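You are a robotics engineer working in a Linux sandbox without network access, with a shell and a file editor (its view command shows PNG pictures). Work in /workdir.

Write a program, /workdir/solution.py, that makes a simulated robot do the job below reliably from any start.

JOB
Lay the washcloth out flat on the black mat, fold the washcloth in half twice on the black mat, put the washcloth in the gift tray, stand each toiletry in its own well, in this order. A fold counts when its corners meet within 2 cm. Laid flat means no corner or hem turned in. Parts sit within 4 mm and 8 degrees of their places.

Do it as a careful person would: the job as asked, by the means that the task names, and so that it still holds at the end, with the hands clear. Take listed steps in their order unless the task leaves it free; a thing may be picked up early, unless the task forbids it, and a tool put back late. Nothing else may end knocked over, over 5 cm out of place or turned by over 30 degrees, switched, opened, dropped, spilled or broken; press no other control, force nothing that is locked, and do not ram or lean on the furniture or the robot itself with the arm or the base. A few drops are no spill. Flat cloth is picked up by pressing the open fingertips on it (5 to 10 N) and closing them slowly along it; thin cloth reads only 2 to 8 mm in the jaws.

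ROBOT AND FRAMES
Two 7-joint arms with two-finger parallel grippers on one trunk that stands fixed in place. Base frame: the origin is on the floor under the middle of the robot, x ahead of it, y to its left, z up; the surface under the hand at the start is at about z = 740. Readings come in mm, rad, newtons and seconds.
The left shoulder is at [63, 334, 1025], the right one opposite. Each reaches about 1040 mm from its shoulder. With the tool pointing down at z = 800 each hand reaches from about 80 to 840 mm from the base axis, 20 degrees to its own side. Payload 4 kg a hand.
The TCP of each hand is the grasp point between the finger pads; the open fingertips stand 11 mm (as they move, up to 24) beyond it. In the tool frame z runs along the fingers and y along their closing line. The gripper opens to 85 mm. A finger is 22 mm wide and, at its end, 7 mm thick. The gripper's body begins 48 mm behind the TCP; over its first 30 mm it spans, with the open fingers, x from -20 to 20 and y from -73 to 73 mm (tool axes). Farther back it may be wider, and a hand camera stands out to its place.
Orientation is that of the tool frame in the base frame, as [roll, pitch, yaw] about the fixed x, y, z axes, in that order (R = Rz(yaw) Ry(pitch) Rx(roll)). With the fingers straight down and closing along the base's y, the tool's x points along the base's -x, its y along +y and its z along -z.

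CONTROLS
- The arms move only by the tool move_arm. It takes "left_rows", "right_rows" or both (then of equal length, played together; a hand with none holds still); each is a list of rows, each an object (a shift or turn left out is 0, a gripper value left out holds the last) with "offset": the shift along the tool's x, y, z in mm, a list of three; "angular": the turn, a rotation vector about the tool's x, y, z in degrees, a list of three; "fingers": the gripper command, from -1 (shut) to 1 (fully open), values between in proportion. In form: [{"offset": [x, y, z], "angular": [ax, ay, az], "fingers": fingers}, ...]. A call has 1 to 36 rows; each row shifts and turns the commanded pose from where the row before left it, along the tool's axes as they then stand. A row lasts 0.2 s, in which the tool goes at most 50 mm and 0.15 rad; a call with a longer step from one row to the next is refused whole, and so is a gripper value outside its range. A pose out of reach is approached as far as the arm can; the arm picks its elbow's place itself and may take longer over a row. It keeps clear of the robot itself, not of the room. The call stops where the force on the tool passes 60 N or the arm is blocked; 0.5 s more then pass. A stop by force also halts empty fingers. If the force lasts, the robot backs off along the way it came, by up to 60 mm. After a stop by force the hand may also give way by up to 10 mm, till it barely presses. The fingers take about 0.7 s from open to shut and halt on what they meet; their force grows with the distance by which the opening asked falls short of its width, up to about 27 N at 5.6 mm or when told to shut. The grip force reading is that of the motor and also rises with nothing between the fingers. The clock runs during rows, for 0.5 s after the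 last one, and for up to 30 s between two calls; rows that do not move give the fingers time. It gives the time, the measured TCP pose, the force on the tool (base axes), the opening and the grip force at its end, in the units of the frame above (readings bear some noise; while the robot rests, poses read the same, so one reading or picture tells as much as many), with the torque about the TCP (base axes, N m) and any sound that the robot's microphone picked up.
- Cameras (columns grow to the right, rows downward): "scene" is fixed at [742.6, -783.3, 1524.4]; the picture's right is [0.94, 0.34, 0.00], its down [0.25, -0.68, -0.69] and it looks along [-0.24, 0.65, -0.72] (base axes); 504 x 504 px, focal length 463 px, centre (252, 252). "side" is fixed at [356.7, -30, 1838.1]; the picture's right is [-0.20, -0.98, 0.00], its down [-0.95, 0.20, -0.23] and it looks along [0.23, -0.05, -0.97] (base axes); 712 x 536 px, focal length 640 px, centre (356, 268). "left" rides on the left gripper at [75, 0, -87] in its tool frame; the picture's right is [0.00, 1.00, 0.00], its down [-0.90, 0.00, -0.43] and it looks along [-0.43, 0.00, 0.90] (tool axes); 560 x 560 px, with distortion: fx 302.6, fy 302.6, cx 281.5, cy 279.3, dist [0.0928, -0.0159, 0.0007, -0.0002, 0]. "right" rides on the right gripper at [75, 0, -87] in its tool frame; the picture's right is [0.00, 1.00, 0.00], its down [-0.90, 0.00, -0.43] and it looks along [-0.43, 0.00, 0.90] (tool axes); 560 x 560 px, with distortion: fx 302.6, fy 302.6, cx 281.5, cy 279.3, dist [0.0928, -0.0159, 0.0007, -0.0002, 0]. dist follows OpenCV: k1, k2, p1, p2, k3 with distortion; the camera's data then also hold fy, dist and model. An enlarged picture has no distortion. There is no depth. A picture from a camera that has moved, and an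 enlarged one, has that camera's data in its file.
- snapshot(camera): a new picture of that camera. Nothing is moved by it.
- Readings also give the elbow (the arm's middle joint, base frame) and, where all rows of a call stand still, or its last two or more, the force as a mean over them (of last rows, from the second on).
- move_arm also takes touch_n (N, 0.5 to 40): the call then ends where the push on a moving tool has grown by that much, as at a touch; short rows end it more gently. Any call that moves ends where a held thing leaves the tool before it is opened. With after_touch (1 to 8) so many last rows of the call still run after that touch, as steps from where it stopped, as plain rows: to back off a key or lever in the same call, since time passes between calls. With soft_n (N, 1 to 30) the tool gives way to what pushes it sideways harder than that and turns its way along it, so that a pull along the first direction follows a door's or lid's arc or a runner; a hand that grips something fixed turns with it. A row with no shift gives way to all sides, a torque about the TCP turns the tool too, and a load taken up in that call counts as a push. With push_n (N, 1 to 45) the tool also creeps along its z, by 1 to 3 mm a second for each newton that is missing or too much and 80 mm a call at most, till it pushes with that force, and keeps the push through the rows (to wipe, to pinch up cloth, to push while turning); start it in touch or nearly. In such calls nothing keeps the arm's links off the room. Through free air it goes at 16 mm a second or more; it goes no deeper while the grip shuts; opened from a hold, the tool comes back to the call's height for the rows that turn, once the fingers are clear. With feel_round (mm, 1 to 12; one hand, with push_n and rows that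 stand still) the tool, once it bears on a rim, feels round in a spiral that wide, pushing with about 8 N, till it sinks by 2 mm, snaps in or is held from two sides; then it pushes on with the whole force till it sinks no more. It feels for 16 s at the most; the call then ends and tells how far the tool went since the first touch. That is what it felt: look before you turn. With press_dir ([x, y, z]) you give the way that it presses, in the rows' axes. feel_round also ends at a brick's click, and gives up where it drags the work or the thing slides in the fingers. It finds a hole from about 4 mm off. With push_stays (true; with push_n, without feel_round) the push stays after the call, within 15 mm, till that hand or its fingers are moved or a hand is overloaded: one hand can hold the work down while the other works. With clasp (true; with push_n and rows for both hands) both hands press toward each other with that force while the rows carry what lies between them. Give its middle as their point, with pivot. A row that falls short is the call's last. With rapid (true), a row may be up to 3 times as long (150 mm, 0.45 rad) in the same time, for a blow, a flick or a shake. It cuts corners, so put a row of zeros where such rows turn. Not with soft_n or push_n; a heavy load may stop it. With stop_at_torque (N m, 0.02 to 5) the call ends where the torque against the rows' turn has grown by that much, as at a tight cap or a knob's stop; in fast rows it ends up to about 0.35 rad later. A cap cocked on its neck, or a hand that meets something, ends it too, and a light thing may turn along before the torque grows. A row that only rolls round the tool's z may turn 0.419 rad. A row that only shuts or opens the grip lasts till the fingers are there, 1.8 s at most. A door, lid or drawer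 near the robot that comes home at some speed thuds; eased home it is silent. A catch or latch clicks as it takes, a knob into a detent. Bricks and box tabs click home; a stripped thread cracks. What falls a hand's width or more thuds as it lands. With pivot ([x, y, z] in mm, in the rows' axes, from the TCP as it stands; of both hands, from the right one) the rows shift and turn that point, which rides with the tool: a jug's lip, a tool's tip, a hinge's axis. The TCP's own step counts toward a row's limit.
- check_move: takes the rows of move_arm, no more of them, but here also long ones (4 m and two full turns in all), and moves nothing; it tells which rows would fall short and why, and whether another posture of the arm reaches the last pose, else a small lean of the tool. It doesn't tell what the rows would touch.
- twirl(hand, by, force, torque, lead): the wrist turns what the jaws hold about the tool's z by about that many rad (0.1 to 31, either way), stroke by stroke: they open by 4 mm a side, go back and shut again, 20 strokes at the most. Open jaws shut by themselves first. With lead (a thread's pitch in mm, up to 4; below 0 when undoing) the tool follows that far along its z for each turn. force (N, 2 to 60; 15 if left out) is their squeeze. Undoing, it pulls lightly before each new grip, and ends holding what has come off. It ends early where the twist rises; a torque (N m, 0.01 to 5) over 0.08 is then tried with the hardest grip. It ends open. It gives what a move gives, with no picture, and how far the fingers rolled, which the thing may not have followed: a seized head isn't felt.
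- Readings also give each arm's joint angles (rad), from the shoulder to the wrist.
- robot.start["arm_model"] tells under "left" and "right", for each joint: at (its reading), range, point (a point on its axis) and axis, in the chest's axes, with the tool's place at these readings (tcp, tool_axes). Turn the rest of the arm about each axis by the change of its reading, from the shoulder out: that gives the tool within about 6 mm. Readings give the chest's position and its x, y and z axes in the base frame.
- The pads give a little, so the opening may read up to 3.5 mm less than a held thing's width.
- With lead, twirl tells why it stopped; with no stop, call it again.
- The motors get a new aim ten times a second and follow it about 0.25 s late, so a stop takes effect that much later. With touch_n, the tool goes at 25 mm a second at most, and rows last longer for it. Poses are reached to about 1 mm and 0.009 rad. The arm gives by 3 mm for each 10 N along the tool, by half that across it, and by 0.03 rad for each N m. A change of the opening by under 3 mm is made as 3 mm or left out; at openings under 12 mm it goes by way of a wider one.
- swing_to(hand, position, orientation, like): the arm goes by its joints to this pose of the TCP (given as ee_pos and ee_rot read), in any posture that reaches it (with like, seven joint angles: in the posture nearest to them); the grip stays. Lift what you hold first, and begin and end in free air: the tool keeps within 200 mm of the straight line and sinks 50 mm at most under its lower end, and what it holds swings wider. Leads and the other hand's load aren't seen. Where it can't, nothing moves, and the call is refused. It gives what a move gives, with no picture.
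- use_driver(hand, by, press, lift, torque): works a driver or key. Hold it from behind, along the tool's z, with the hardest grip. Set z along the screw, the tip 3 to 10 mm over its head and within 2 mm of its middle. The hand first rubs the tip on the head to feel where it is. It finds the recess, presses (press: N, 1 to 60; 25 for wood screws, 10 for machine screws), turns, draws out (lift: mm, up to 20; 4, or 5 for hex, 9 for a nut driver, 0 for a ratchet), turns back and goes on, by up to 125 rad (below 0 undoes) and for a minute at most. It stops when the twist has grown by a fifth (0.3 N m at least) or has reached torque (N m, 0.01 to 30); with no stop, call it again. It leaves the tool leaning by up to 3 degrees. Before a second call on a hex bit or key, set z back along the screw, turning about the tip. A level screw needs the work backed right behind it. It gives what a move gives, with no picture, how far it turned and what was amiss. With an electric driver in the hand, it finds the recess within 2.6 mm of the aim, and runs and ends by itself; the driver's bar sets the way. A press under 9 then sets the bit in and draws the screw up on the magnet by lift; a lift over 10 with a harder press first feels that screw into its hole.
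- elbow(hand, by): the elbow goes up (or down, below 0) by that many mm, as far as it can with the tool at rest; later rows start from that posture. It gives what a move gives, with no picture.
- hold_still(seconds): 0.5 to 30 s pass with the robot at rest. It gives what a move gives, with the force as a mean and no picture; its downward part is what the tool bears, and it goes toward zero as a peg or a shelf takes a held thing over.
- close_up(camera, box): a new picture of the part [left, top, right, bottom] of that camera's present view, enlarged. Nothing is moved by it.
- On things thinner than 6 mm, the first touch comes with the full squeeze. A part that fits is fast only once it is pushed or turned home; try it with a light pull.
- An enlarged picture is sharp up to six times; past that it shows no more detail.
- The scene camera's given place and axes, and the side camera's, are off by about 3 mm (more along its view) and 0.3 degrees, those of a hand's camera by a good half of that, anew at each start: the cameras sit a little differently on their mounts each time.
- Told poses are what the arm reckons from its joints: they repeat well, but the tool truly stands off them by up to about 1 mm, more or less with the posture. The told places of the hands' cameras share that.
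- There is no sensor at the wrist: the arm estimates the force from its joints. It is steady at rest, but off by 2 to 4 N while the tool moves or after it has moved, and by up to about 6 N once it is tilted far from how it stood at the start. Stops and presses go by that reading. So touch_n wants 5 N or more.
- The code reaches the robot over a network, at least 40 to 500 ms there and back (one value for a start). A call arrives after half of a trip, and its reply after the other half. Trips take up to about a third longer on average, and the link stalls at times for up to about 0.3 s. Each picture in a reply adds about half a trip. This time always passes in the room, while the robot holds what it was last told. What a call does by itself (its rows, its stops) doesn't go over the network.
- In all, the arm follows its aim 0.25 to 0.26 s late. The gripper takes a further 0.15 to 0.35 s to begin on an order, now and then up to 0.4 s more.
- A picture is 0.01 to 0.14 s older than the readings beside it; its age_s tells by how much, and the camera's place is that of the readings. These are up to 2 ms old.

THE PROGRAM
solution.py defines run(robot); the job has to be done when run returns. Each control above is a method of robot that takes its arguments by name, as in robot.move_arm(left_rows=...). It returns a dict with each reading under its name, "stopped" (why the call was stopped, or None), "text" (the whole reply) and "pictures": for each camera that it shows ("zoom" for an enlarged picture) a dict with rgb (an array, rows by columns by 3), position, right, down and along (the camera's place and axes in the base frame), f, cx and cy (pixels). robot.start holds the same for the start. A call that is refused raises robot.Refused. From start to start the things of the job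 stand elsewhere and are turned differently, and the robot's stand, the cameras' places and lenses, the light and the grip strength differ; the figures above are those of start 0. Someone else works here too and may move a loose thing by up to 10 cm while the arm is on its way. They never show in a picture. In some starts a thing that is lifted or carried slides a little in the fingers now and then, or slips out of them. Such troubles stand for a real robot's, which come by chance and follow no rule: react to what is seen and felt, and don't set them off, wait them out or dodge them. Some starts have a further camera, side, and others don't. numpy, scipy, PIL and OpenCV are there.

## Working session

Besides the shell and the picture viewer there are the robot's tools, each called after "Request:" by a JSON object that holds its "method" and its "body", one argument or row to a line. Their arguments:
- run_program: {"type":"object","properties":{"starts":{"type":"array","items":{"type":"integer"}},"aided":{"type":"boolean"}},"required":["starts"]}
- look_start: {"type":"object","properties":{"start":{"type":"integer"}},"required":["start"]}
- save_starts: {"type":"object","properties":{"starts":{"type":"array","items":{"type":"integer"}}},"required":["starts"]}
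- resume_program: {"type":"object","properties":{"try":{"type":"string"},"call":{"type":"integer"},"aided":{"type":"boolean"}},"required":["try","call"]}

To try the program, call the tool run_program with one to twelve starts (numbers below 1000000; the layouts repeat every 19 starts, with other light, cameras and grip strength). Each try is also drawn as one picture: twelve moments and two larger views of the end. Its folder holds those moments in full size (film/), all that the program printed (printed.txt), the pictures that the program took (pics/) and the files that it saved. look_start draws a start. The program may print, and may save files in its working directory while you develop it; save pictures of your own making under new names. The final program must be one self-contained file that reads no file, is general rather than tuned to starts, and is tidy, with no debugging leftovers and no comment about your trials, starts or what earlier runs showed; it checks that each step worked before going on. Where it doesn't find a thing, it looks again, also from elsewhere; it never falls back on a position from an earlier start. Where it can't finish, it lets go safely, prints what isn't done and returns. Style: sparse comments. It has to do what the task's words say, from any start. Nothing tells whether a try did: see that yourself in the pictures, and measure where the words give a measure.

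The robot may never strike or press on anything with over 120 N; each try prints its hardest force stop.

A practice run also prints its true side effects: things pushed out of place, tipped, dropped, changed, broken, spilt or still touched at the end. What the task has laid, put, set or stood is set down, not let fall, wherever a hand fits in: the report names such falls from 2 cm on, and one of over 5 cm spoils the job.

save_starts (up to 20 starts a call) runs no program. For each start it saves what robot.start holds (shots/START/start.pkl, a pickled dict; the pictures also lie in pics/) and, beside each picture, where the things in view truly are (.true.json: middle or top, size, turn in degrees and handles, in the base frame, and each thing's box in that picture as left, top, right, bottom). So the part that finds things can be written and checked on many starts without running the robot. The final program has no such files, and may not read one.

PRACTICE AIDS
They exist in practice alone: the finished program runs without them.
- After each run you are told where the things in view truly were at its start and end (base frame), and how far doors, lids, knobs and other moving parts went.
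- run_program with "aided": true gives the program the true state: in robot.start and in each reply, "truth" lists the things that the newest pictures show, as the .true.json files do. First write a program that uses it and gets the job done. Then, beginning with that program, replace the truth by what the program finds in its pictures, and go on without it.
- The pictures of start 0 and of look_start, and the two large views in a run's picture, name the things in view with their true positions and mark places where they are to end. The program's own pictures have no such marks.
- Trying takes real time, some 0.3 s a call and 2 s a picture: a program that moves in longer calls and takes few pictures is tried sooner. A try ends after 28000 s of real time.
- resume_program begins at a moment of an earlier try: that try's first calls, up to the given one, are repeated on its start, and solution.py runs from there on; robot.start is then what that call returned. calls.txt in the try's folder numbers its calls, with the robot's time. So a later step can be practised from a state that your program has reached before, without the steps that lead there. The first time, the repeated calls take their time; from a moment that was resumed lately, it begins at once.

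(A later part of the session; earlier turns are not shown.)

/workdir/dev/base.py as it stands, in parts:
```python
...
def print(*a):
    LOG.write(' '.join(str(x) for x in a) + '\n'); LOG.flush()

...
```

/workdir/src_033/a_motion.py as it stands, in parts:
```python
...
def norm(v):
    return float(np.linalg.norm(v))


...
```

Request:
{"method": "run_program", "body": {
  "starts": [53,54,55,56,57,58,59,60,61,62,63,64]
}}

```text
start 53: the program ran to its end; ended at 622 s after 299 calls; force stops 0; side effects: none; picture: runs/033_start53/film.png
truly, at the start (base frame, mm): washcloth middle [514.0, 306.0, 764.0], its own corners [[512.0, 382.0, 748.0], [460.0, 298.0, 745.0], [538.0, 168.0, 745.0], [569.0, 381.0, 747.0]], 32% lying open; black mat top [501.0, 280.0, 742.0], turned -90.0 degrees; gift tray top [436.0, -40.0, 746.0], turned -90.0 degrees; toner bottle middle [561.0, -238.0, 785.0], turned -69.0 degrees; cream jar middle [398.0, -201.0, 760.0], turned -83.0 degrees; soap carton middle [474.0, -202.0, 765.0], turned 62.0 degrees; serum bottle middle [790.0, -124.0, 778.0], turned 140.0 degrees; balm stick middle [367.0, -278.0, 771.0], turned -120.0 degrees; purple colour pan middle [446.0, -370.0, 744.0], turned -103.0 degrees; gift tray middle [476.0, -40.0, 758.0], turned -90.0 degrees; gold grid middle [596.0, -355.0, 744.0], turned -87.0 degrees; pink colour pan middle [366.0, -370.0, 744.0], turned -96.0 degrees; cream colour pan middle [486.0, -435.0, 744.0], turned -81.0 degrees; blue colour pan middle [426.0, -435.0, 744.0], turned -103.0 degrees; brown colour pan middle [366.0, -435.0, 744.0], turned -93.0 degrees; palette lid middle [631.0, -570.0, 839.0], turned to 112.0 degrees (shut 0.0, open 112.0)
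truly, at the end (base frame, mm): washcloth middle [436.0, -36.0, 759.0], its own corners [[364.0, 24.0, 749.0], [359.0, 8.0, 766.0], [364.0, 24.0, 761.0], [364.0, 22.0, 755.0]], 26% lying open; black mat top [501.0, 280.0, 742.0], turned -90.0 degrees; gift tray top [436.0, -40.0, 746.0], turned -90.0 degrees; toner bottle middle [568.0, 39.0, 803.0], turned -69.0 degrees; cream jar middle [568.0, -9.0, 778.0], turned -127.0 degrees; soap carton middle [568.0, -55.0, 783.0], turned 90.0 degrees; serum bottle middle [567.0, -91.0, 796.0], turned -116.0 degrees; balm stick middle [568.0, -125.0, 789.0], turned -90.0 degrees; gift tray middle [476.0, -40.0, 758.0], turned -90.0 degrees; leaflet middle [839.0, 139.0, 873.0], turned -89.0 degrees; gold grid middle [596.0, -355.0, 744.0], turned -87.0 degrees
truly, parts that move: palette lid turns from 0 (shut) to 112 (open) degrees: 112 at the start, 112 to 112 on the way, 112 at the end

start 54: the program ran to its end; ended at 600 s after 311 calls; force stops 0; side effects: none; picture: runs/033_start54/film.png
truly, at the start (base frame, mm): washcloth middle [538.0, 110.0, 765.0], its own corners [[527.0, 176.0, 747.0], [492.0, 84.0, 745.0], [613.0, -20.0, 745.0], [547.0, 189.0, 745.0]], 32% lying open; black mat top [551.0, 130.0, 742.0], turned -90.0 degrees; gift tray top [486.0, -190.0, 746.0], turned -90.0 degrees; toner bottle middle [771.0, -260.0, 785.0], turned -130.0 degrees; cream jar middle [495.0, -401.0, 760.0], turned 81.0 degrees; soap carton middle [386.0, -418.0, 765.0], turned 99.0 degrees; serum bottle middle [394.0, -328.0, 778.0], turned -29.0 degrees; balm stick middle [495.0, -324.0, 771.0], turned -157.0 degrees; purple colour pan middle [496.0, -520.0, 744.0], turned -103.0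 degrees; pink colour pan middle [416.0, -520.0, 744.0], turned -96.0 degrees; cream colour pan middle [536.0, -585.0, 744.0], turned -81.0 degrees; gold grid middle [646.0, -505.0, 744.0], turned -87.0 degrees; blue colour pan middle [476.0, -585.0, 744.0], turned -103.0 degrees; brown colour pan middle [416.0, -585.0, 744.0], turned -93.0 degrees; palette lid middle [681.0, -720.0, 839.0], turned to 112.0 degrees (shut 0.0, open 112.0); gift tray middle [526.0, -190.0, 758.0], turned -90.0 degrees
truly, at the end (base frame, mm): washcloth middle [486.0, -186.0, 759.0], its own corners [[417.0, -116.0, 761.0], [419.0, -119.0, 755.0], [419.0, -126.0, 749.0], [417.0, -127.0, 766.0]], 26% lying open; black mat top [551.0, 130.0, 742.0], turned -90.0 degrees; gift tray top [486.0, -190.0, 746.0], turned -90.0 degrees; toner bottle middle [619.0, -111.0, 803.0], turned -84.0 degrees; cream jar middle [619.0, -159.0, 778.0], turned 82.0 degrees; soap carton middle [619.0, -204.0, 783.0], turned 91.0 degrees; serum bottle middle [618.0, -241.0, 796.0], turned -28.0 degrees; balm stick middle [619.0, -275.0, 789.0], turned -156.0 degrees; gift tray middle [526.0, -190.0, 758.0], turned -90.0 degrees; leaflet middle [858.0, 12.0, 873.0], turned -100.0 degrees; gold grid middle [646.0, -505.0, 744.0], turned -87.0 degrees
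truly, parts that move: palette lid turns from 0 (shut) to 112 (open) degrees: 112 at the start, 112 to 112 on the way, 112 at the end

start 55: the program ran to its end; ended at 384 s after 245 calls; force stops 0; side effects: none; picture: runs/033_start55/film.png
truly, at the start (base frame, mm): washcloth middle [471.0, 199.0, 765.0], its own corners [[484.0, 272.0, 747.0], [421.0, 198.0, 745.0], [475.0, 59.0, 745.0], [526.0, 265.0, 745.0]], 30% lying open; black mat top [451.0, 180.0, 742.0], turned -90.0 degrees; gift tray top [386.0, -140.0, 746.0], turned -90.0 degrees; toner bottle middle [611.0, -224.0, 785.0], turned 88.0 degrees; cream jar middle [655.0, -354.0, 760.0], turned -11.0 degrees; soap carton middle [311.0, -393.0, 765.0], turned 78.0 degrees; serum bottle middle [584.0, -332.0, 778.0], turned -8.0 degrees; balm stick middle [323.0, -301.0, 771.0], turned -100.0 degrees; gold grid middle [546.0, -455.0, 744.0], turned -87.0 degrees; leaflet middle [750.0, 51.0, 873.0], turned -95.0 degrees; purple colour pan middle [396.0, -470.0, 744.0], turned -103.0 degrees; cream colour pan middle [436.0, -535.0, 744.0], turned -81.0 degrees; palette lid middle [581.0, -670.0, 839.0], turned to 112.0 degrees (shut 0.0, open 112.0); blue colour pan middle [376.0, -535.0, 744.0], turned -103.0 degrees; pink colour pan middle [316.0, -470.0, 744.0], turned -96.0 degrees; gift tray middle [426.0, -140.0, 758.0], turned -90.0 degrees
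truly, at the end (base frame, mm): washcloth middle [379.0, -141.0, 758.0], its own corners [[307.0, -85.0, 749.0], [308.0, -92.0, 767.0], [307.0, -78.0, 760.0], [305.0, -82.0, 754.0]], 26% lying open; black mat top [451.0, 180.0, 742.0], turned -90.0 degrees; gift tray top [382.0, -142.0, 746.0], turned -90.0 degrees; toner bottle middle [514.0, -61.0, 803.0], turned 133.0 degrees; cream jar middle [514.0, -110.0, 778.0], turned 50.0 degrees; soap carton middle [514.0, -155.0, 783.0], turned 90.0 degrees; serum bottle middle [515.0, -193.0, 796.0], turned -8.0 degrees; balm stick middle [516.0, -227.0, 789.0], turned -55.0 degrees; gift tray middle [422.0, -142.0, 758.0], turned -90.0 degrees; leaflet middle [750.0, 51.0, 873.0], turned -95.0 degrees; gold grid middle [546.0, -455.0, 744.0], turned -87.0 degrees
truly, parts that move: palette lid turns from 0 (shut) to 112 (open) degrees: 112 at the start, 112 to 112 on the way, 112 at the end

start 56: the program ran to its end; ended at 405 s after 265 calls; force stops 0; side effects: none; picture: runs/033_start56/film.png
truly, at the start (base frame, mm): washcloth middle [534.0, 263.0, 765.0], its own corners [[516.0, 331.0, 749.0], [484.0, 235.0, 745.0], [597.0, 136.0, 745.0], [567.0, 349.0, 747.0]], 32% lying open; black mat top [551.0, 230.0, 742.0], turned -90.0 degrees; gift tray top [486.0, -90.0, 746.0], turned -90.0 degrees; toner bottle middle [785.0, -234.0, 785.0], turned -65.0 degrees; cream jar middle [815.0, -311.0, 760.0], turned -129.0 degrees; soap carton middle [636.0, -281.0, 765.0], turned 126.0 degrees; serum bottle middle [537.0, -355.0, 778.0], turned 2.0 degrees; balm stick middle [394.0, -300.0, 771.0], turned -176.0 degrees; gift tray middle [526.0, -90.0, 758.0], turned -90.0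 degrees; purple colour pan middle [496.0, -420.0, 744.0], turned -103.0 degrees; gold grid middle [646.0, -405.0, 744.0], turned -87.0 degrees; pink colour pan middle [416.0, -420.0, 744.0], turned -96.0 degrees; cream colour pan middle [536.0, -485.0, 744.0], turned -81.0 degrees; blue colour pan middle [476.0, -485.0, 744.0], turned -103.0 degrees; brown colour pan middle [416.0, -485.0, 744.0], turned -93.0 degrees; palette lid middle [681.0, -620.0, 839.0], turned to 112.0 degrees (shut 0.0, open 112.0)
truly, at the end (base frame, mm): washcloth middle [489.0, -89.0, 760.0], its own corners [[423.0, -29.0, 750.0], [425.0, -23.0, 757.0], [423.0, -15.0, 764.0], [427.0, -29.0, 774.0]], 26% lying open; black mat top [551.0, 230.0, 742.0], turned -90.0 degrees; gift tray top [486.0, -90.0, 746.0], turned -90.0 degrees; toner bottle middle [618.0, -10.0, 803.0], turned -21.0 degrees; cream jar middle [618.0, -59.0, 778.0], turned -66.0 degrees; soap carton middle [618.0, -104.0, 783.0], turned 90.0 degrees; serum bottle middle [617.0, -141.0, 796.0], turned 2.0 degrees; balm stick middle [617.0, -175.0, 789.0], turned -176.0 degrees; gift tray middle [526.0, -90.0, 758.0], turned -90.0 degrees; leaflet middle [886.0, 172.0, 873.0], turned -82.0 degrees; gold grid middle [646.0, -405.0, 744.0], turned -87.0 degrees
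truly, parts that move: palette lid turns from 0 (shut) to 112 (open) degrees: 112 at the start, 112 to 112 on the way, 112 at the end

start 57: the program ran to its end; ended at 374 s after 233 calls; force stops 0; side effects: none; picture: runs/033_start57/film.png
truly, at the start (base frame, mm): washcloth middle [533.0, 50.0, 768.0], its own corners [[538.0, 116.0, 749.0], [492.0, 31.0, 745.0], [572.0, -81.0, 745.0], [579.0, 120.0, 745.0]], 29% lying open; gift tray top [486.0, -240.0, 746.0], turned -90.0 degrees; toner bottle middle [477.0, -466.0, 785.0], turned 88.0 degrees; cream jar middle [679.0, -408.0, 760.0], turned 4.0 degrees; soap carton middle [774.0, -454.0, 765.0], turned -64.0 degrees; serum bottle middle [480.0, -380.0, 778.0], turned -102.0 degrees; balm stick middle [390.0, -376.0, 771.0], turned -16.0 degrees; purple colour pan middle [496.0, -570.0, 744.0], turned -103.0 degrees; pink colour pan middle [416.0, -570.0, 744.0], turned -96.0 degrees; cream colour pan middle [536.0, -635.0, 744.0], turned -81.0 degrees; blue colour pan middle [476.0, -635.0, 744.0], turned -103.0 degrees; gold grid middle [646.0, -555.0, 744.0], turned -87.0 degrees; brown colour pan middle [416.0, -635.0, 744.0], turned -93.0 degrees; gift tray middle [526.0, -240.0, 758.0], turned -90.0 degrees; palette lid middle [681.0, -770.0, 839.0], turned to 112.0 degrees (shut 0.0, open 112.0); palette case middle [573.0, -770.0, 754.0], turned -90.0 degrees
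truly, at the end (base frame, mm): washcloth middle [486.0, -239.0, 758.0], its own corners [[417.0, -174.0, 755.0], [419.0, -174.0, 764.0], [415.0, -188.0, 767.0], [417.0, -175.0, 749.0]], 26% lying open; black mat top [551.0, 80.0, 742.0], turned -90.0 degrees; gift tray top [486.0, -240.0, 746.0], turned -90.0 degrees; toner bottle middle [618.0, -160.0, 803.0], turned 88.0 degrees; cream jar middle [618.0, -209.0, 778.0], turned 4.0 degrees; soap carton middle [618.0, -254.0, 783.0], turned 91.0 degrees; serum bottle middle [618.0, -292.0, 796.0], turned -101.0 degrees; balm stick middle [618.0, -325.0, 789.0], turned -16.0 degrees; gift tray middle [526.0, -240.0, 758.0], turned -90.0 degrees; leaflet middle [898.0, -168.0, 873.0], turned -88.0 degrees; gold grid middle [646.0, -555.0, 744.0], turned -87.0 degrees
truly, parts that move: palette lid turns from 0 (shut) to 112 (open) degrees: 112 at the start, 112 to 112 on the way, 112 at the end

start 58: the program ran to its end; ended at 1256 s after 691 calls; force stops 0; side effects: none; picture: runs/033_start58/film.png
truly, at the start (base frame, mm): washcloth middle [576.0, 190.0, 766.0], its own corners [[586.0, 262.0, 747.0], [526.0, 189.0, 745.0], [583.0, 50.0, 745.0], [648.0, 262.0, 746.0]], 31% lying open; black mat top [601.0, 180.0, 742.0], turned -90.0 degrees; gift tray top [536.0, -140.0, 746.0], turned -90.0 degrees; toner bottle middle [617.0, -302.0, 785.0], turned 92.0 degrees; cream jar middle [513.0, -308.0, 760.0], turned -114.0 degrees; soap carton middle [725.0, -293.0, 765.0], turned 96.0 degrees; serum bottle middle [579.0, -400.0, 778.0], turned -59.0 degrees; balm stick middle [407.0, -239.0, 771.0], turned -130.0 degrees; gift tray middle [576.0, -140.0, 758.0], turned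 -90.0 degrees; pink colour pan middle [466.0, -470.0, 744.0], turned -96.0 degrees; purple colour pan middle [546.0, -470.0, 744.0], turned -103.0 degrees; brown colour pan middle [466.0, -535.0, 744.0], turned -93.0 degrees; blue colour pan middle [526.0, -535.0, 744.0], turned -103.0 degrees; gold grid middle [696.0, -455.0, 744.0], turned -87.0 degrees; cream colour pan middle [586.0, -535.0, 744.0], turned -81.0 degrees
truly, at the end (base frame, mm): washcloth middle [535.0, -133.0, 759.0], its own corners [[461.0, -72.0, 756.0], [466.0, -76.0, 749.0], [468.0, -76.0, 767.0], [468.0, -62.0, 763.0]], 26% lying open; black mat top [601.0, 180.0, 742.0], turned -90.0 degrees; gift tray top [536.0, -140.0, 746.0], turned -90.0 degrees; toner bottle middle [668.0, -60.0, 803.0], turned 93.0 degrees; cream jar middle [667.0, -110.0, 778.0], turned -114.0 degrees; soap carton middle [667.0, -155.0, 783.0], turned 90.0 degrees; serum bottle middle [667.0, -192.0, 796.0], turned -59.0 degrees; balm stick middle [668.0, -226.0, 789.0], turned 155.0 degrees; gift tray middle [576.0, -140.0, 758.0], turned -90.0 degrees; leaflet middle [947.0, 67.0, 873.0], turned -87.0 degrees; gold grid middle [696.0, -455.0, 744.0], turned -87.0 degrees
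truly, parts that move: palette lid turns from 0 (shut) to 112 (open) degrees: 112 at the start, 112 to 112 on the way, 112 at the end

start 59: the program ran to its end; ended at 375 s after 226 calls; force stops 0; side effects: none; picture: runs/033_start59/film.png
truly, at the start (base frame, mm): washcloth middle [500.0, 269.0, 763.0], its own corners [[520.0, 338.0, 749.0], [444.0, 276.0, 745.0], [480.0, 129.0, 745.0], [575.0, 331.0, 746.0]], 33% lying open; black mat top [451.0, 230.0, 742.0], turned -90.0 degrees; gift tray top [386.0, -90.0, 746.0], turned -90.0 degrees; toner bottle middle [297.0, -328.0, 785.0], turned -130.0 degrees; cream jar middle [354.0, -260.0, 760.0], turned 64.0 degrees; soap carton middle [692.0, -146.0, 765.0], turned -69.0 degrees; serum bottle middle [442.0, -349.0, 778.0], turned 68.0 degrees; balm stick middle [410.0, -301.0, 771.0], turned 113.0 degrees; leaflet middle [802.0, 196.0, 873.0], turned -93.0 degrees; gift tray middle [426.0, -90.0, 758.0], turned -90.0 degrees; gold grid middle [546.0, -405.0, 744.0], turned -87.0 degrees; purple colour pan middle [396.0, -420.0, 744.0], turned -103.0 degrees; pink colour pan middle [316.0, -420.0, 744.0], turned -96.0 degrees; cream colour pan middle [436.0, -485.0, 744.0], turned -81.0 degrees; blue colour pan middle [376.0, -485.0, 744.0], turned -103.0 degrees; brown colour pan middle [316.0, -485.0, 744.0], turned -93.0 degrees
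truly, at the end (base frame, mm): washcloth middle [390.0, -87.0, 759.0], its own corners [[322.0, -24.0, 749.0], [322.0, -29.0, 768.0], [321.0, -22.0, 760.0], [327.0, -22.0, 754.0]], 25% lying open; black mat top [451.0, 230.0, 742.0], turned -90.0 degrees; gift tray top [386.0, -90.0, 746.0], turned -90.0 degrees; toner bottle middle [518.0, -11.0, 803.0], turned 137.0 degrees; cream jar middle [518.0, -59.0, 778.0], turned 49.0 degrees; soap carton middle [518.0, -103.0, 783.0], turned 90.0 degrees; serum bottle middle [517.0, -142.0, 796.0], turned 68.0 degrees; balm stick middle [517.0, -175.0, 789.0], turned 113.0 degrees; gift tray middle [426.0, -90.0, 758.0], turned -90.0 degrees; leaflet middle [802.0, 196.0, 873.0], turned -93.0 degrees; gold grid middle [546.0, -405.0, 744.0], turned -87.0 degrees
truly, parts that move: palette lid turns from 0 (shut) to 112 (open) degrees: 112 at the start, 112 to 112 on the way, 112 at the end

start 60: the program ran to its end; ended at 408 s after 246 calls; force stops 0; side effects: none; picture: runs/033_start60/film.png
truly, at the start (base frame, mm): washcloth middle [501.0, 239.0, 765.0], its own corners [[497.0, 315.0, 748.0], [459.0, 228.0, 746.0], [568.0, 123.0, 745.0], [553.0, 322.0, 746.0]], 28% lying open; black mat top [451.0, 230.0, 742.0], turned -90.0 degrees; gift tray top [386.0, -90.0, 746.0], turned -90.0 degrees; toner bottle middle [650.0, -179.0, 785.0], turned -135.0 degrees; cream jar middle [343.0, -292.0, 760.0], turned -41.0 degrees; soap carton middle [671.0, -268.0, 765.0], turned -175.0 degrees; serum bottle middle [533.0, -269.0, 778.0], turned -79.0 degrees; balm stick middle [411.0, -309.0, 771.0], turned 94.0 degrees; gift tray middle [426.0, -90.0, 758.0], turned -90.0 degrees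; leaflet middle [775.0, 94.0, 873.0], turned -98.0 degrees; gold grid middle [546.0, -405.0, 744.0], turned -87.0 degrees; purple colour pan middle [396.0, -420.0, 744.0], turned -103.0 degrees; pink colour pan middle [316.0, -420.0, 744.0], turned -96.0 degrees; cream colour pan middle [436.0, -485.0, 744.0], turned -81.0 degrees; blue colour pan middle [376.0, -485.0, 744.0], turned -103.0 degrees; brown colour pan middle [316.0, -485.0, 744.0], turned -93.0 degrees
truly, at the end (base frame, mm): washcloth middle [385.0, -82.0, 759.0], its own corners [[314.0, -29.0, 749.0], [316.0, -26.0, 767.0], [311.0, -16.0, 760.0], [315.0, -21.0, 754.0]], 26% lying open; black mat top [451.0, 230.0, 742.0], turned -90.0 degrees; gift tray top [386.0, -90.0, 746.0], turned -90.0 degrees; toner bottle middle [518.0, -11.0, 803.0], turned -30.0 degrees; cream jar middle [518.0, -59.0, 778.0], turned -131.0 degrees; soap carton middle [518.0, -104.0, 783.0], turned 90.0 degrees; serum bottle middle [518.0, -141.0, 796.0], turned -79.0 degrees; balm stick middle [518.0, -175.0, 789.0], turned 94.0 degrees; gift tray middle [426.0, -90.0, 758.0], turned -90.0 degrees; leaflet middle [775.0, 94.0, 873.0], turned -98.0 degrees; gold grid middle [546.0, -405.0, 744.0], turned -87.0 degrees
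truly, parts that move: palette lid turns from 0 (shut) to 112 (open) degrees: 112 at the start, 112 to 112 on the way, 112 at the end

start 61: the program ran to its end; ended at 360 s after 218 calls; force stops 0; side effects: none; picture: runs/033_start61/film.png
truly, at the start (base frame, mm): washcloth middle [543.0, 120.0, 767.0], its own corners [[548.0, 188.0, 748.0], [500.0, 108.0, 745.0], [576.0, -11.0, 745.0], [590.0, 196.0, 746.0]], 29% lying open; black mat top [601.0, 130.0, 742.0], turned -90.0 degrees; gift tray top [536.0, -190.0, 746.0], turned -90.0 degrees; toner bottle middle [692.0, -367.0, 785.0], turned 46.0 degrees; cream jar middle [582.0, -338.0, 760.0], turned 86.0 degrees; soap carton middle [812.0, -321.0, 765.0], turned 13.0 degrees; serum bottle middle [587.0, -419.0, 778.0], turned 28.0 degrees; balm stick middle [502.0, -416.0, 771.0], turned 26.0 degrees; pink colour pan middle [466.0, -520.0, 744.0], turned -96.0 degrees; gift tray middle [576.0, -190.0, 758.0], turned -90.0 degrees; purple colour pan middle [546.0, -520.0, 744.0], turned -103.0 degrees; brown colour pan middle [466.0, -585.0, 744.0], turned -93.0 degrees; blue colour pan middle [526.0, -585.0, 744.0], turned -103.0 degrees; cream colour pan middle [586.0, -585.0, 744.0], turned -81.0 degrees
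truly, at the end (base frame, mm): washcloth middle [539.0, -197.0, 759.0], its own corners [[463.0, -145.0, 753.0], [462.0, -129.0, 759.0], [466.0, -144.0, 766.0], [472.0, -144.0, 749.0]], 26% lying open; black mat top [601.0, 130.0, 742.0], turned -90.0 degrees; gift tray top [536.0, -190.0, 746.0], turned -90.0 degrees; toner bottle middle [667.0, -111.0, 803.0], turned 46.0 degrees; cream jar middle [667.0, -160.0, 778.0], turned 86.0 degrees; soap carton middle [667.0, -205.0, 783.0], turned -90.0 degrees; serum bottle middle [667.0, -242.0, 796.0], turned 28.0 degrees; balm stick middle [667.0, -275.0, 789.0], turned 26.0 degrees; gift tray middle [576.0, -190.0, 758.0], turned -90.0 degrees; leaflet middle [918.0, -20.0, 873.0], turned -92.0 degrees; gold grid middle [696.0, -505.0, 744.0], turned -87.0 degrees
truly, parts that move: palette lid turns from 0 (shut) to 112 (open) degrees: 112 at the start, 112 to 112 on the way, 112 at the end

start 62: the program ran to its end; ended at 409 s after 218 calls; force stops 0; side effects: none; picture: runs/033_start62/film.png
truly, at the start (base frame, mm): washcloth middle [518.0, 142.0, 765.0], its own corners [[485.0, 211.0, 746.0], [474.0, 114.0, 745.0], [591.0, 26.0, 745.0], [545.0, 230.0, 745.0]], 31% lying open; black mat top [501.0, 130.0, 742.0], turned -90.0 degrees; gift tray top [436.0, -190.0, 746.0], turned -90.0 degrees; toner bottle middle [685.0, -280.0, 785.0], turned -20.0 degrees; cream jar middle [513.0, -350.0, 760.0], turned -135.0 degrees; soap carton middle [614.0, -343.0, 765.0], turned -57.0 degrees; serum bottle middle [420.0, -334.0, 778.0], turned 65.0 degrees; balm stick middle [558.0, -408.0, 771.0], turned 38.0 degrees; purple colour pan middle [446.0, -520.0, 744.0],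 turned -103.0 degrees; pink colour pan middle [366.0, -520.0, 744.0], turned -96.0 degrees; gift tray middle [476.0, -190.0, 758.0], turned -90.0 degrees; gold grid middle [596.0, -505.0, 744.0], turned -87.0 degrees; blue colour pan middle [426.0, -585.0, 744.0], turned -103.0 degrees; cream colour pan middle [486.0, -585.0, 744.0], turned -81.0 degrees; leaflet middle [811.0, 56.0, 873.0], turned -88.0 degrees; brown colour pan middle [366.0, -585.0, 744.0], turned -93.0 degrees
truly, at the end (base frame, mm): washcloth middle [437.0, -191.0, 759.0], its own corners [[363.0, -128.0, 753.0], [361.0, -129.0, 759.0], [366.0, -142.0, 766.0], [372.0, -129.0, 749.0]], 26% lying open; black mat top [501.0, 130.0, 742.0], turned -90.0 degrees; gift tray top [436.0, -190.0, 746.0], turned -90.0 degrees; toner bottle middle [568.0, -111.0, 803.0], turned 25.0 degrees; cream jar middle [568.0, -160.0, 778.0], turned -135.0 degrees; soap carton middle [569.0, -205.0, 783.0], turned -90.0 degrees; serum bottle middle [567.0, -242.0, 796.0], turned 65.0 degrees; balm stick middle [568.0, -276.0, 789.0], turned 38.0 degrees; gift tray middle [476.0, -190.0, 758.0], turned -90.0 degrees; leaflet middle [811.0, 56.0, 873.0], turned -88.0 degrees; gold grid middle [596.0, -505.0, 744.0], turned -87.0 degrees
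truly, parts that move: palette lid turns from 0 (shut) to 112 (open) degrees: 112 at the start, 112 to 112 on the way, 112 at the end

start 63: the program ran to its end; ended at 376 s after 210 calls; force stops 0; side effects: none; picture: runs/033_start63/film.png
truly, at the start (base frame, mm): washcloth middle [517.0, 175.0, 765.0], its own corners [[487.0, 243.0, 748.0], [474.0, 145.0, 745.0], [593.0, 60.0, 745.0], [543.0, 271.0, 745.0]], 31% lying open; black mat top [551.0, 180.0, 742.0], turned -90.0 degrees; gift tray top [486.0, -140.0, 746.0], turned -90.0 degrees; toner bottle middle [581.0, -292.0, 785.0], turned -157.0 degrees; cream jar middle [390.0, -376.0, 760.0], turned -79.0 degrees; soap carton middle [516.0, -365.0, 765.0], turned 160.0 degrees; serum bottle middle [731.0, -243.0, 778.0], turned 65.0 degrees; balm stick middle [736.0, -365.0, 771.0], turned 5.0 degrees; pink colour pan middle [416.0, -470.0, 744.0], turned -96.0 degrees; purple colour pan middle [496.0, -470.0, 744.0], turned -103.0 degrees; gift tray middle [526.0, -140.0, 758.0], turned -90.0 degrees; brown colour pan middle [416.0, -535.0, 744.0], turned -93.0 degrees; blue colour pan middle [476.0, -535.0, 744.0], turned -103.0 degrees; cream colour pan middle [536.0, -535.0, 744.0], turned -81.0 degrees; gold grid middle [646.0, -455.0, 744.0], turned -87.0 degrees; leaflet middle [900.0, 45.0, 873.0], turned -86.0 degrees
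truly, at the end (base frame, mm): washcloth middle [485.0, -140.0, 759.0], its own corners [[406.0, -86.0, 754.0], [415.0, -74.0, 762.0], [413.0, -89.0, 766.0], [413.0, -87.0, 749.0]], 27% lying open; black mat top [551.0, 180.0, 742.0], turned -90.0 degrees; gift tray top [486.0, -140.0, 746.0], turned -90.0 degrees; toner bottle middle [617.0, -61.0, 803.0], turned -156.0 degrees; cream jar middle [617.0, -110.0, 778.0], turned -79.0 degrees; soap carton middle [617.0, -154.0, 783.0], turned 90.0 degrees; serum bottle middle [617.0, -192.0, 796.0], turned 110.0 degrees; balm stick middle [617.0, -225.0, 789.0], turned 65.0 degrees; gift tray middle [526.0, -140.0, 758.0], turned -90.0 degrees; leaflet middle [900.0, 45.0, 873.0], turned -86.0 degrees; gold grid middle [646.0, -455.0, 744.0], turned -87.0 degrees
truly, parts that move: palette lid turns from 0 (shut) to 112 (open) degrees: 112 at the start, 112 to 112 on the way, 112 at the end

start 64: the program ran to its end; ended at 748 s after 393 calls; force stops 0; side effects: none; picture: runs/033_start64/film.png
truly, at the start (base frame, mm): washcloth middle [492.0, 203.0, 764.0], its own corners [[474.0, 267.0, 748.0], [444.0, 173.0, 745.0], [570.0, 78.0, 745.0], [498.0, 285.0, 745.0]], 32% lying open; black mat top [451.0, 230.0, 742.0], turned -90.0 degrees; gift tray top [386.0, -90.0, 746.0], turned -90.0 degrees; toner bottle middle [282.0, -262.0, 785.0], turned 91.0 degrees; cream jar middle [346.0, -250.0, 760.0], turned -7.0 degrees; soap carton middle [670.0, -317.0, 765.0], turned 141.0 degrees; serum bottle middle [448.0, -238.0, 778.0], turned 36.0 degrees; balm stick middle [493.0, -302.0, 771.0], turned -54.0 degrees; gift tray middle [426.0, -90.0, 758.0], turned -90.0 degrees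; gold grid middle [546.0, -405.0, 744.0], turned -87.0 degrees; purple colour pan middle [396.0, -420.0, 744.0], turned -103.0 degrees; pink colour pan middle [316.0, -420.0, 744.0], turned -96.0 degrees; cream colour pan middle [436.0, -485.0, 744.0], turned -81.0 degrees; blue colour pan middle [376.0, -485.0, 744.0], turned -103.0 degrees; leaflet middle [794.0, 164.0, 873.0], turned -86.0 degrees; brown colour pan middle [316.0, -485.0, 744.0], turned -93.0 degrees
truly, at the end (base frame, mm): washcloth middle [387.0, -85.0, 759.0], its own corners [[316.0, -23.0, 749.0], [320.0, -18.0, 754.0], [317.0, -15.0, 763.0], [323.0, -31.0, 772.0]], 26% lying open; black mat top [451.0, 230.0, 742.0], turned -90.0 degrees; gift tray top [386.0, -90.0, 746.0], turned -90.0 degrees; toner bottle middle [517.0, -10.0, 803.0], turned -14.0 degrees; cream jar middle [517.0, -59.0, 778.0], turned -8.0 degrees; soap carton middle [518.0, -104.0, 783.0], turned -90.0 degrees; serum bottle middle [518.0, -142.0, 796.0], turned 36.0 degrees; balm stick middle [518.0, -175.0, 789.0], turned -54.0 degrees; gift tray middle [426.0, -90.0, 758.0], turned -90.0 degrees; leaflet middle [794.0, 164.0, 873.0], turned -86.0 degrees; gold grid middle [546.0, -405.0, 744.0], turned -87.0 degrees
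truly, parts that move: palette lid turns from 0 (shut) to 112 (open) degrees: 112 at the start, 112 to 112 on the way, 112 at the end
```

```bash
cd /workdir && ls runs/033_start53; for d in runs/033_start*; do echo "$d: $(cat $d/printed.txt | head -3)"; done; cat > /tmp/c33.py <<'EOF'
import numpy as np
from scipy.spatial.distance import pdist
C={53:[[364,24,749],[359,8,766],[364,24,761],[364,22,755]],
54:[[417,-116,761],[419,-119,755],[419,-126,749],[417,-127,766]],
55:[[307,-85,749],[308,-92,767],[307,-78,760],[305,-82,754]],
56:[[423,-29,750],[425,-23,757],[423,-15,764],[427,-29,774]],
57:[[417,-174,755],[419,-174,764],[415,-188,767],[417,-175,749]],
58:[[461,-72,756],[466,-76,749],[468,-76,767],[468,-62,763]],
59:[[322,-24,749],[322,-29,768],[321,-22,760],[327,-22,754]],
60:[[314,-29,749],[316,-26,767],[311,-16,760],[315,-21,754]],
61:[[463,-145,753],[462,-129,759],[466,-144,766],[472,-144,749]],
62:[[363,-128,753],[361,-129,759],[366,-142,766],[372,-129,749]],
63:[[406,-86,754],[415,-74,762],[413,-89,766],[413,-87,749]],
64:[[316,-23,749],[320,-18,754],[317,-15,763],[323,-31,772]]}
for s,c in C.items():
    c=np.array(c,float); c=c[np.argsort(c[:,2])]
    print(s,'xy %.1f 3d %.1f'%(pdist(c[:,:2]).max(),pdist(c).max()), 'from mean %.1f'%np.linalg.norm(c-c.mean(0),axis=1).max(), (c[1:]-c[0]).astype(int).tolist())
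EOF
python3 /tmp/c33.py
```

```text
calls.txt
film
film.png
pics
printed.txt
solution.py
runs/033_start53: 
runs/033_start54: 
runs/033_start55: 
runs/033_start56: 
runs/033_start57: 
runs/033_start58: 
runs/033_start59: 
runs/033_start60: 
runs/033_start61: 
runs/033_start62: 
runs/033_start63: 
runs/033_start64: 
53 xy 16.8 3d 23.9 from mean 14.6 [[0, -2, 6], [0, 0, 12], [-5, -16, 17]]
54 xy 11.0 3d 17.1 from mean 9.7 [[0, 7, 6], [-2, 10, 12], [-2, -1, 17]]
55 xy 14.0 3d 19.3 from mean 12.3 [[-2, 3, 5], [0, 7, 11], [1, -7, 18]]
56 xy 14.6 3d 24.3 from mean 13.9 [[2, 6, 7], [0, 14, 14], [4, 0, 24]]
57 xy 14.6 3d 22.3 from mean 13.3 [[0, 1, 6], [2, 1, 15], [-2, -13, 18]]
58 xy 14.1 3d 19.9 from mean 10.7 [[-5, 4, 7], [2, 14, 14], [2, 0, 18]]
59 xy 8.6 3d 19.6 from mean 11.3 [[5, 2, 5], [-1, 2, 11], [0, -5, 19]]
60 xy 13.3 3d 18.4 from mean 10.4 [[1, 8, 5], [-3, 13, 11], [2, 3, 18]]
61 xy 18.0 3d 20.6 from mean 12.3 [[-9, -1, 4], [-10, 15, 10], [-6, 0, 17]]
62 xy 14.3 3d 22.2 from mean 13.6 [[-9, 1, 4], [-11, 0, 10], [-6, -13, 17]]
63 xy 15.1 3d 18.5 from mean 11.3 [[-7, 1, 5], [2, 13, 13], [0, -2, 17]]
64 xy 17.1 3d 25.3 from mean 16.1 [[4, 5, 5], [1, 8, 14], [7, -8, 23]]
```

View /workdir/runs/033_start58/film.png

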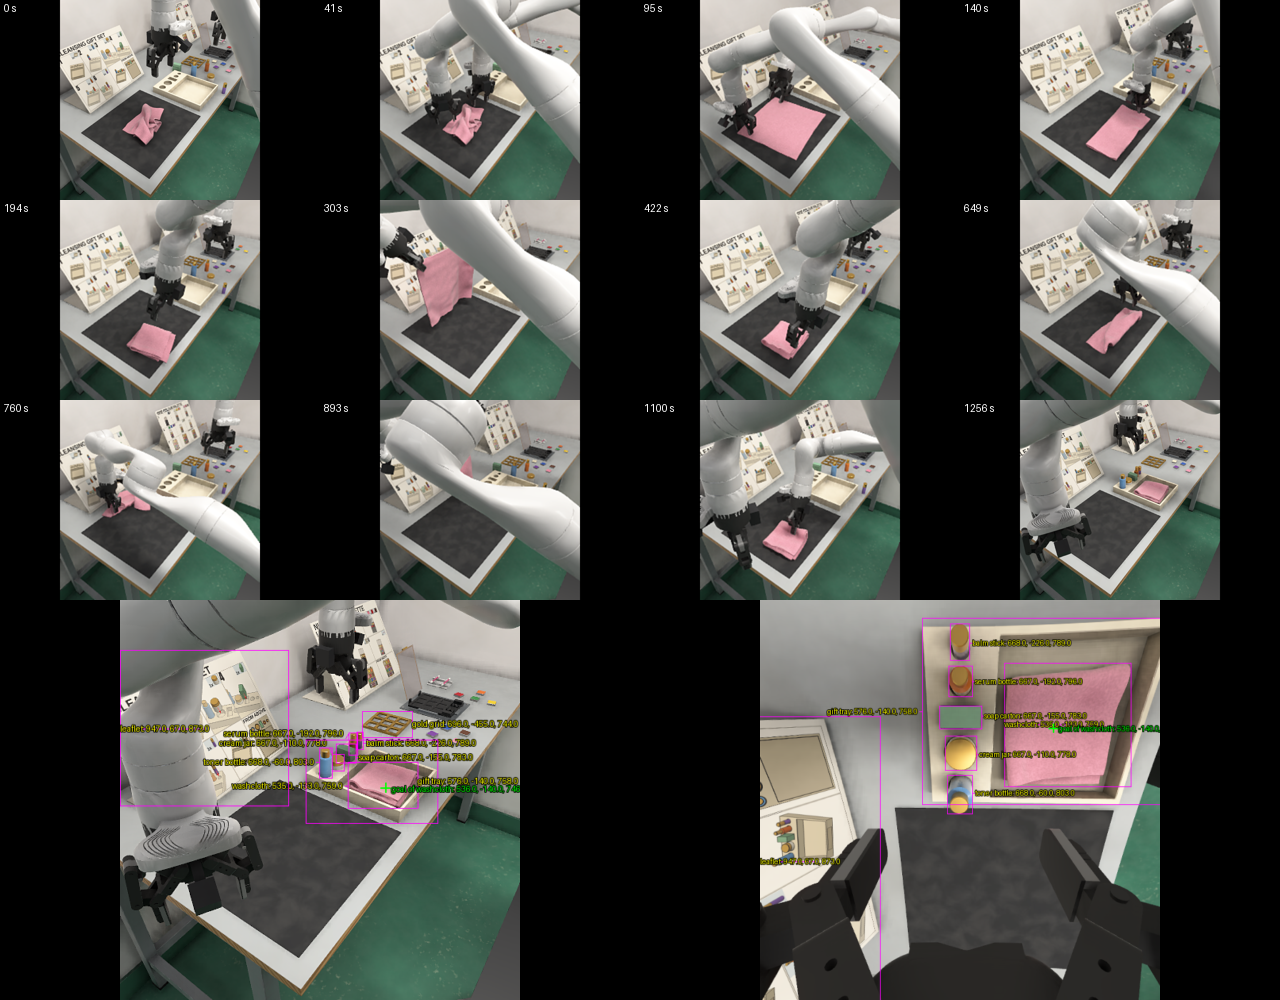

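```bash
cd /workdir && head -12 runs/033_start58/calls.txt | cut -c1-220; cat dev/pic.py; cat dev/tile.py; for s in 53 54 58 64; do ls runs/033_start$s/pics/*.png | wc -l; done; grep -il "left the tool\|slip\|thud" runs/033_start*/calls.txt
```

```text
1 2.8 s move_arm
2 3.0 s snapshot
3 8.3 s move_arm
4 8.4 s snapshot
5 11.4 s move_arm
6 11.6 s snapshot
7 14.6 s move_arm
8 14.8 s snapshot
9 17.0 s move_arm
10 19.3 s move_arm
11 19.4 s snapshot
12 24.8 s move_arm
# pic.py rundir call... -> picture files of those calls
import sys,glob,os
d=sys.argv[1]; calls=[l.split() for l in open(d+'/calls.txt')]
shots=[int(c[0]) for c in calls if c[3] in('snapshot','close_up')]
pics=[p for p in sorted(glob.glob(d+'/pics/*.png'),key=lambda p:int(os.path.basename(p).split('_')[0])) if int(os.path.basename(p).split('_')[0])]
for a in sys.argv[2:]:
    lo,hi=(a.split('-')*2)[:2]
    print(*[p for s,p in zip(shots[-len(pics):],pics) if int(lo)<=s<=int(hi)])
import sys,cv2,numpy as np,glob,os
# tile.py out cols size files...
out,cols,sz=sys.argv[1],int(sys.argv[2]),int(sys.argv[3])
ims=[]
for f in sys.argv[4:]:
    im=cv2.imread(f); k=sz/max(im.shape[:2]); im=cv2.resize(im,None,fx=k,fy=k,interpolation=cv2.INTER_AREA if k<1 else cv2.INTER_CUBIC)
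    c=np.zeros((sz,sz,3),np.uint8); c[:im.shape[0],:im.shape[1]]=im[:sz,:sz]
    p=f.split('/'); lab=(p[1].split('_start')[-1]+':' if p[0]=='runs' else '')+os.path.basename(f)[:-4]
    cv2.putText(c,lab,(3,14),0,0.5,(0,0,0),3); cv2.putText(c,lab,(3,14),0,0.5,(0,255,255),1); ims.append(c)
while len(ims)%cols: ims.append(np.zeros((sz,sz,3),np.uint8))
cv2.imwrite(out,np.vstack([np.hstack(ims[i:i+cols]) for i in range(0,len(ims),cols)]))
92
88
167
107
```

View /workdir/runs/033_start64/film.png

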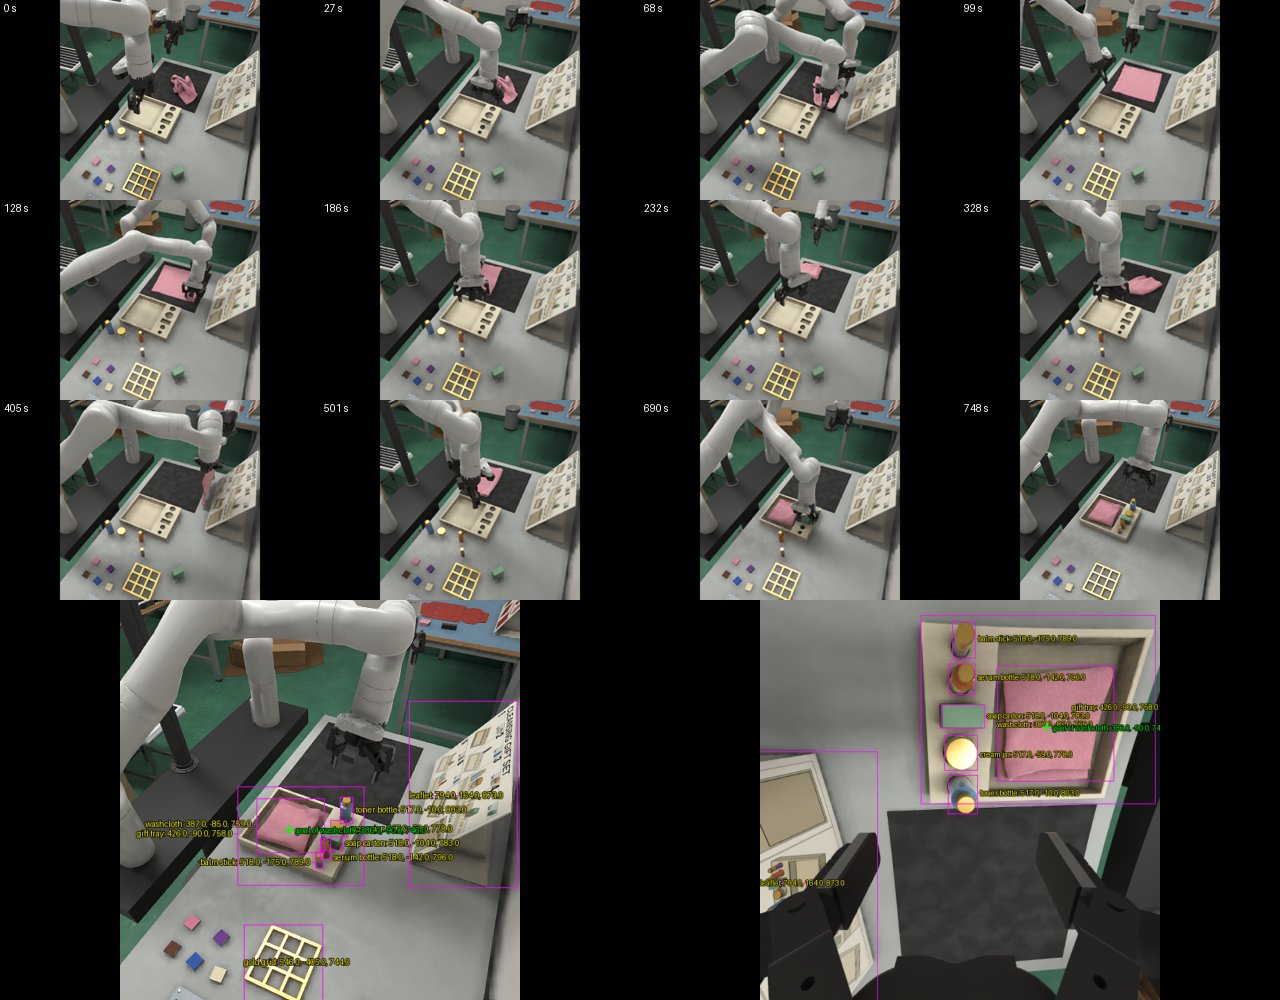

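```bash
cd /workdir && python3 dev/tile.py dev/v.png 10 150 $(ls runs/033_start58/pics/*_zoom.png | head -100) && python3 dev/tile.py dev/v2.png 10 150 $(ls runs/033_start64/pics/*_zoom.png | head -40) $(ls runs/033_start53/pics/*_zoom.png | head -30) $(ls runs/033_start54/pics/*_zoom.png | head -30)
```

```text
(no output)
```

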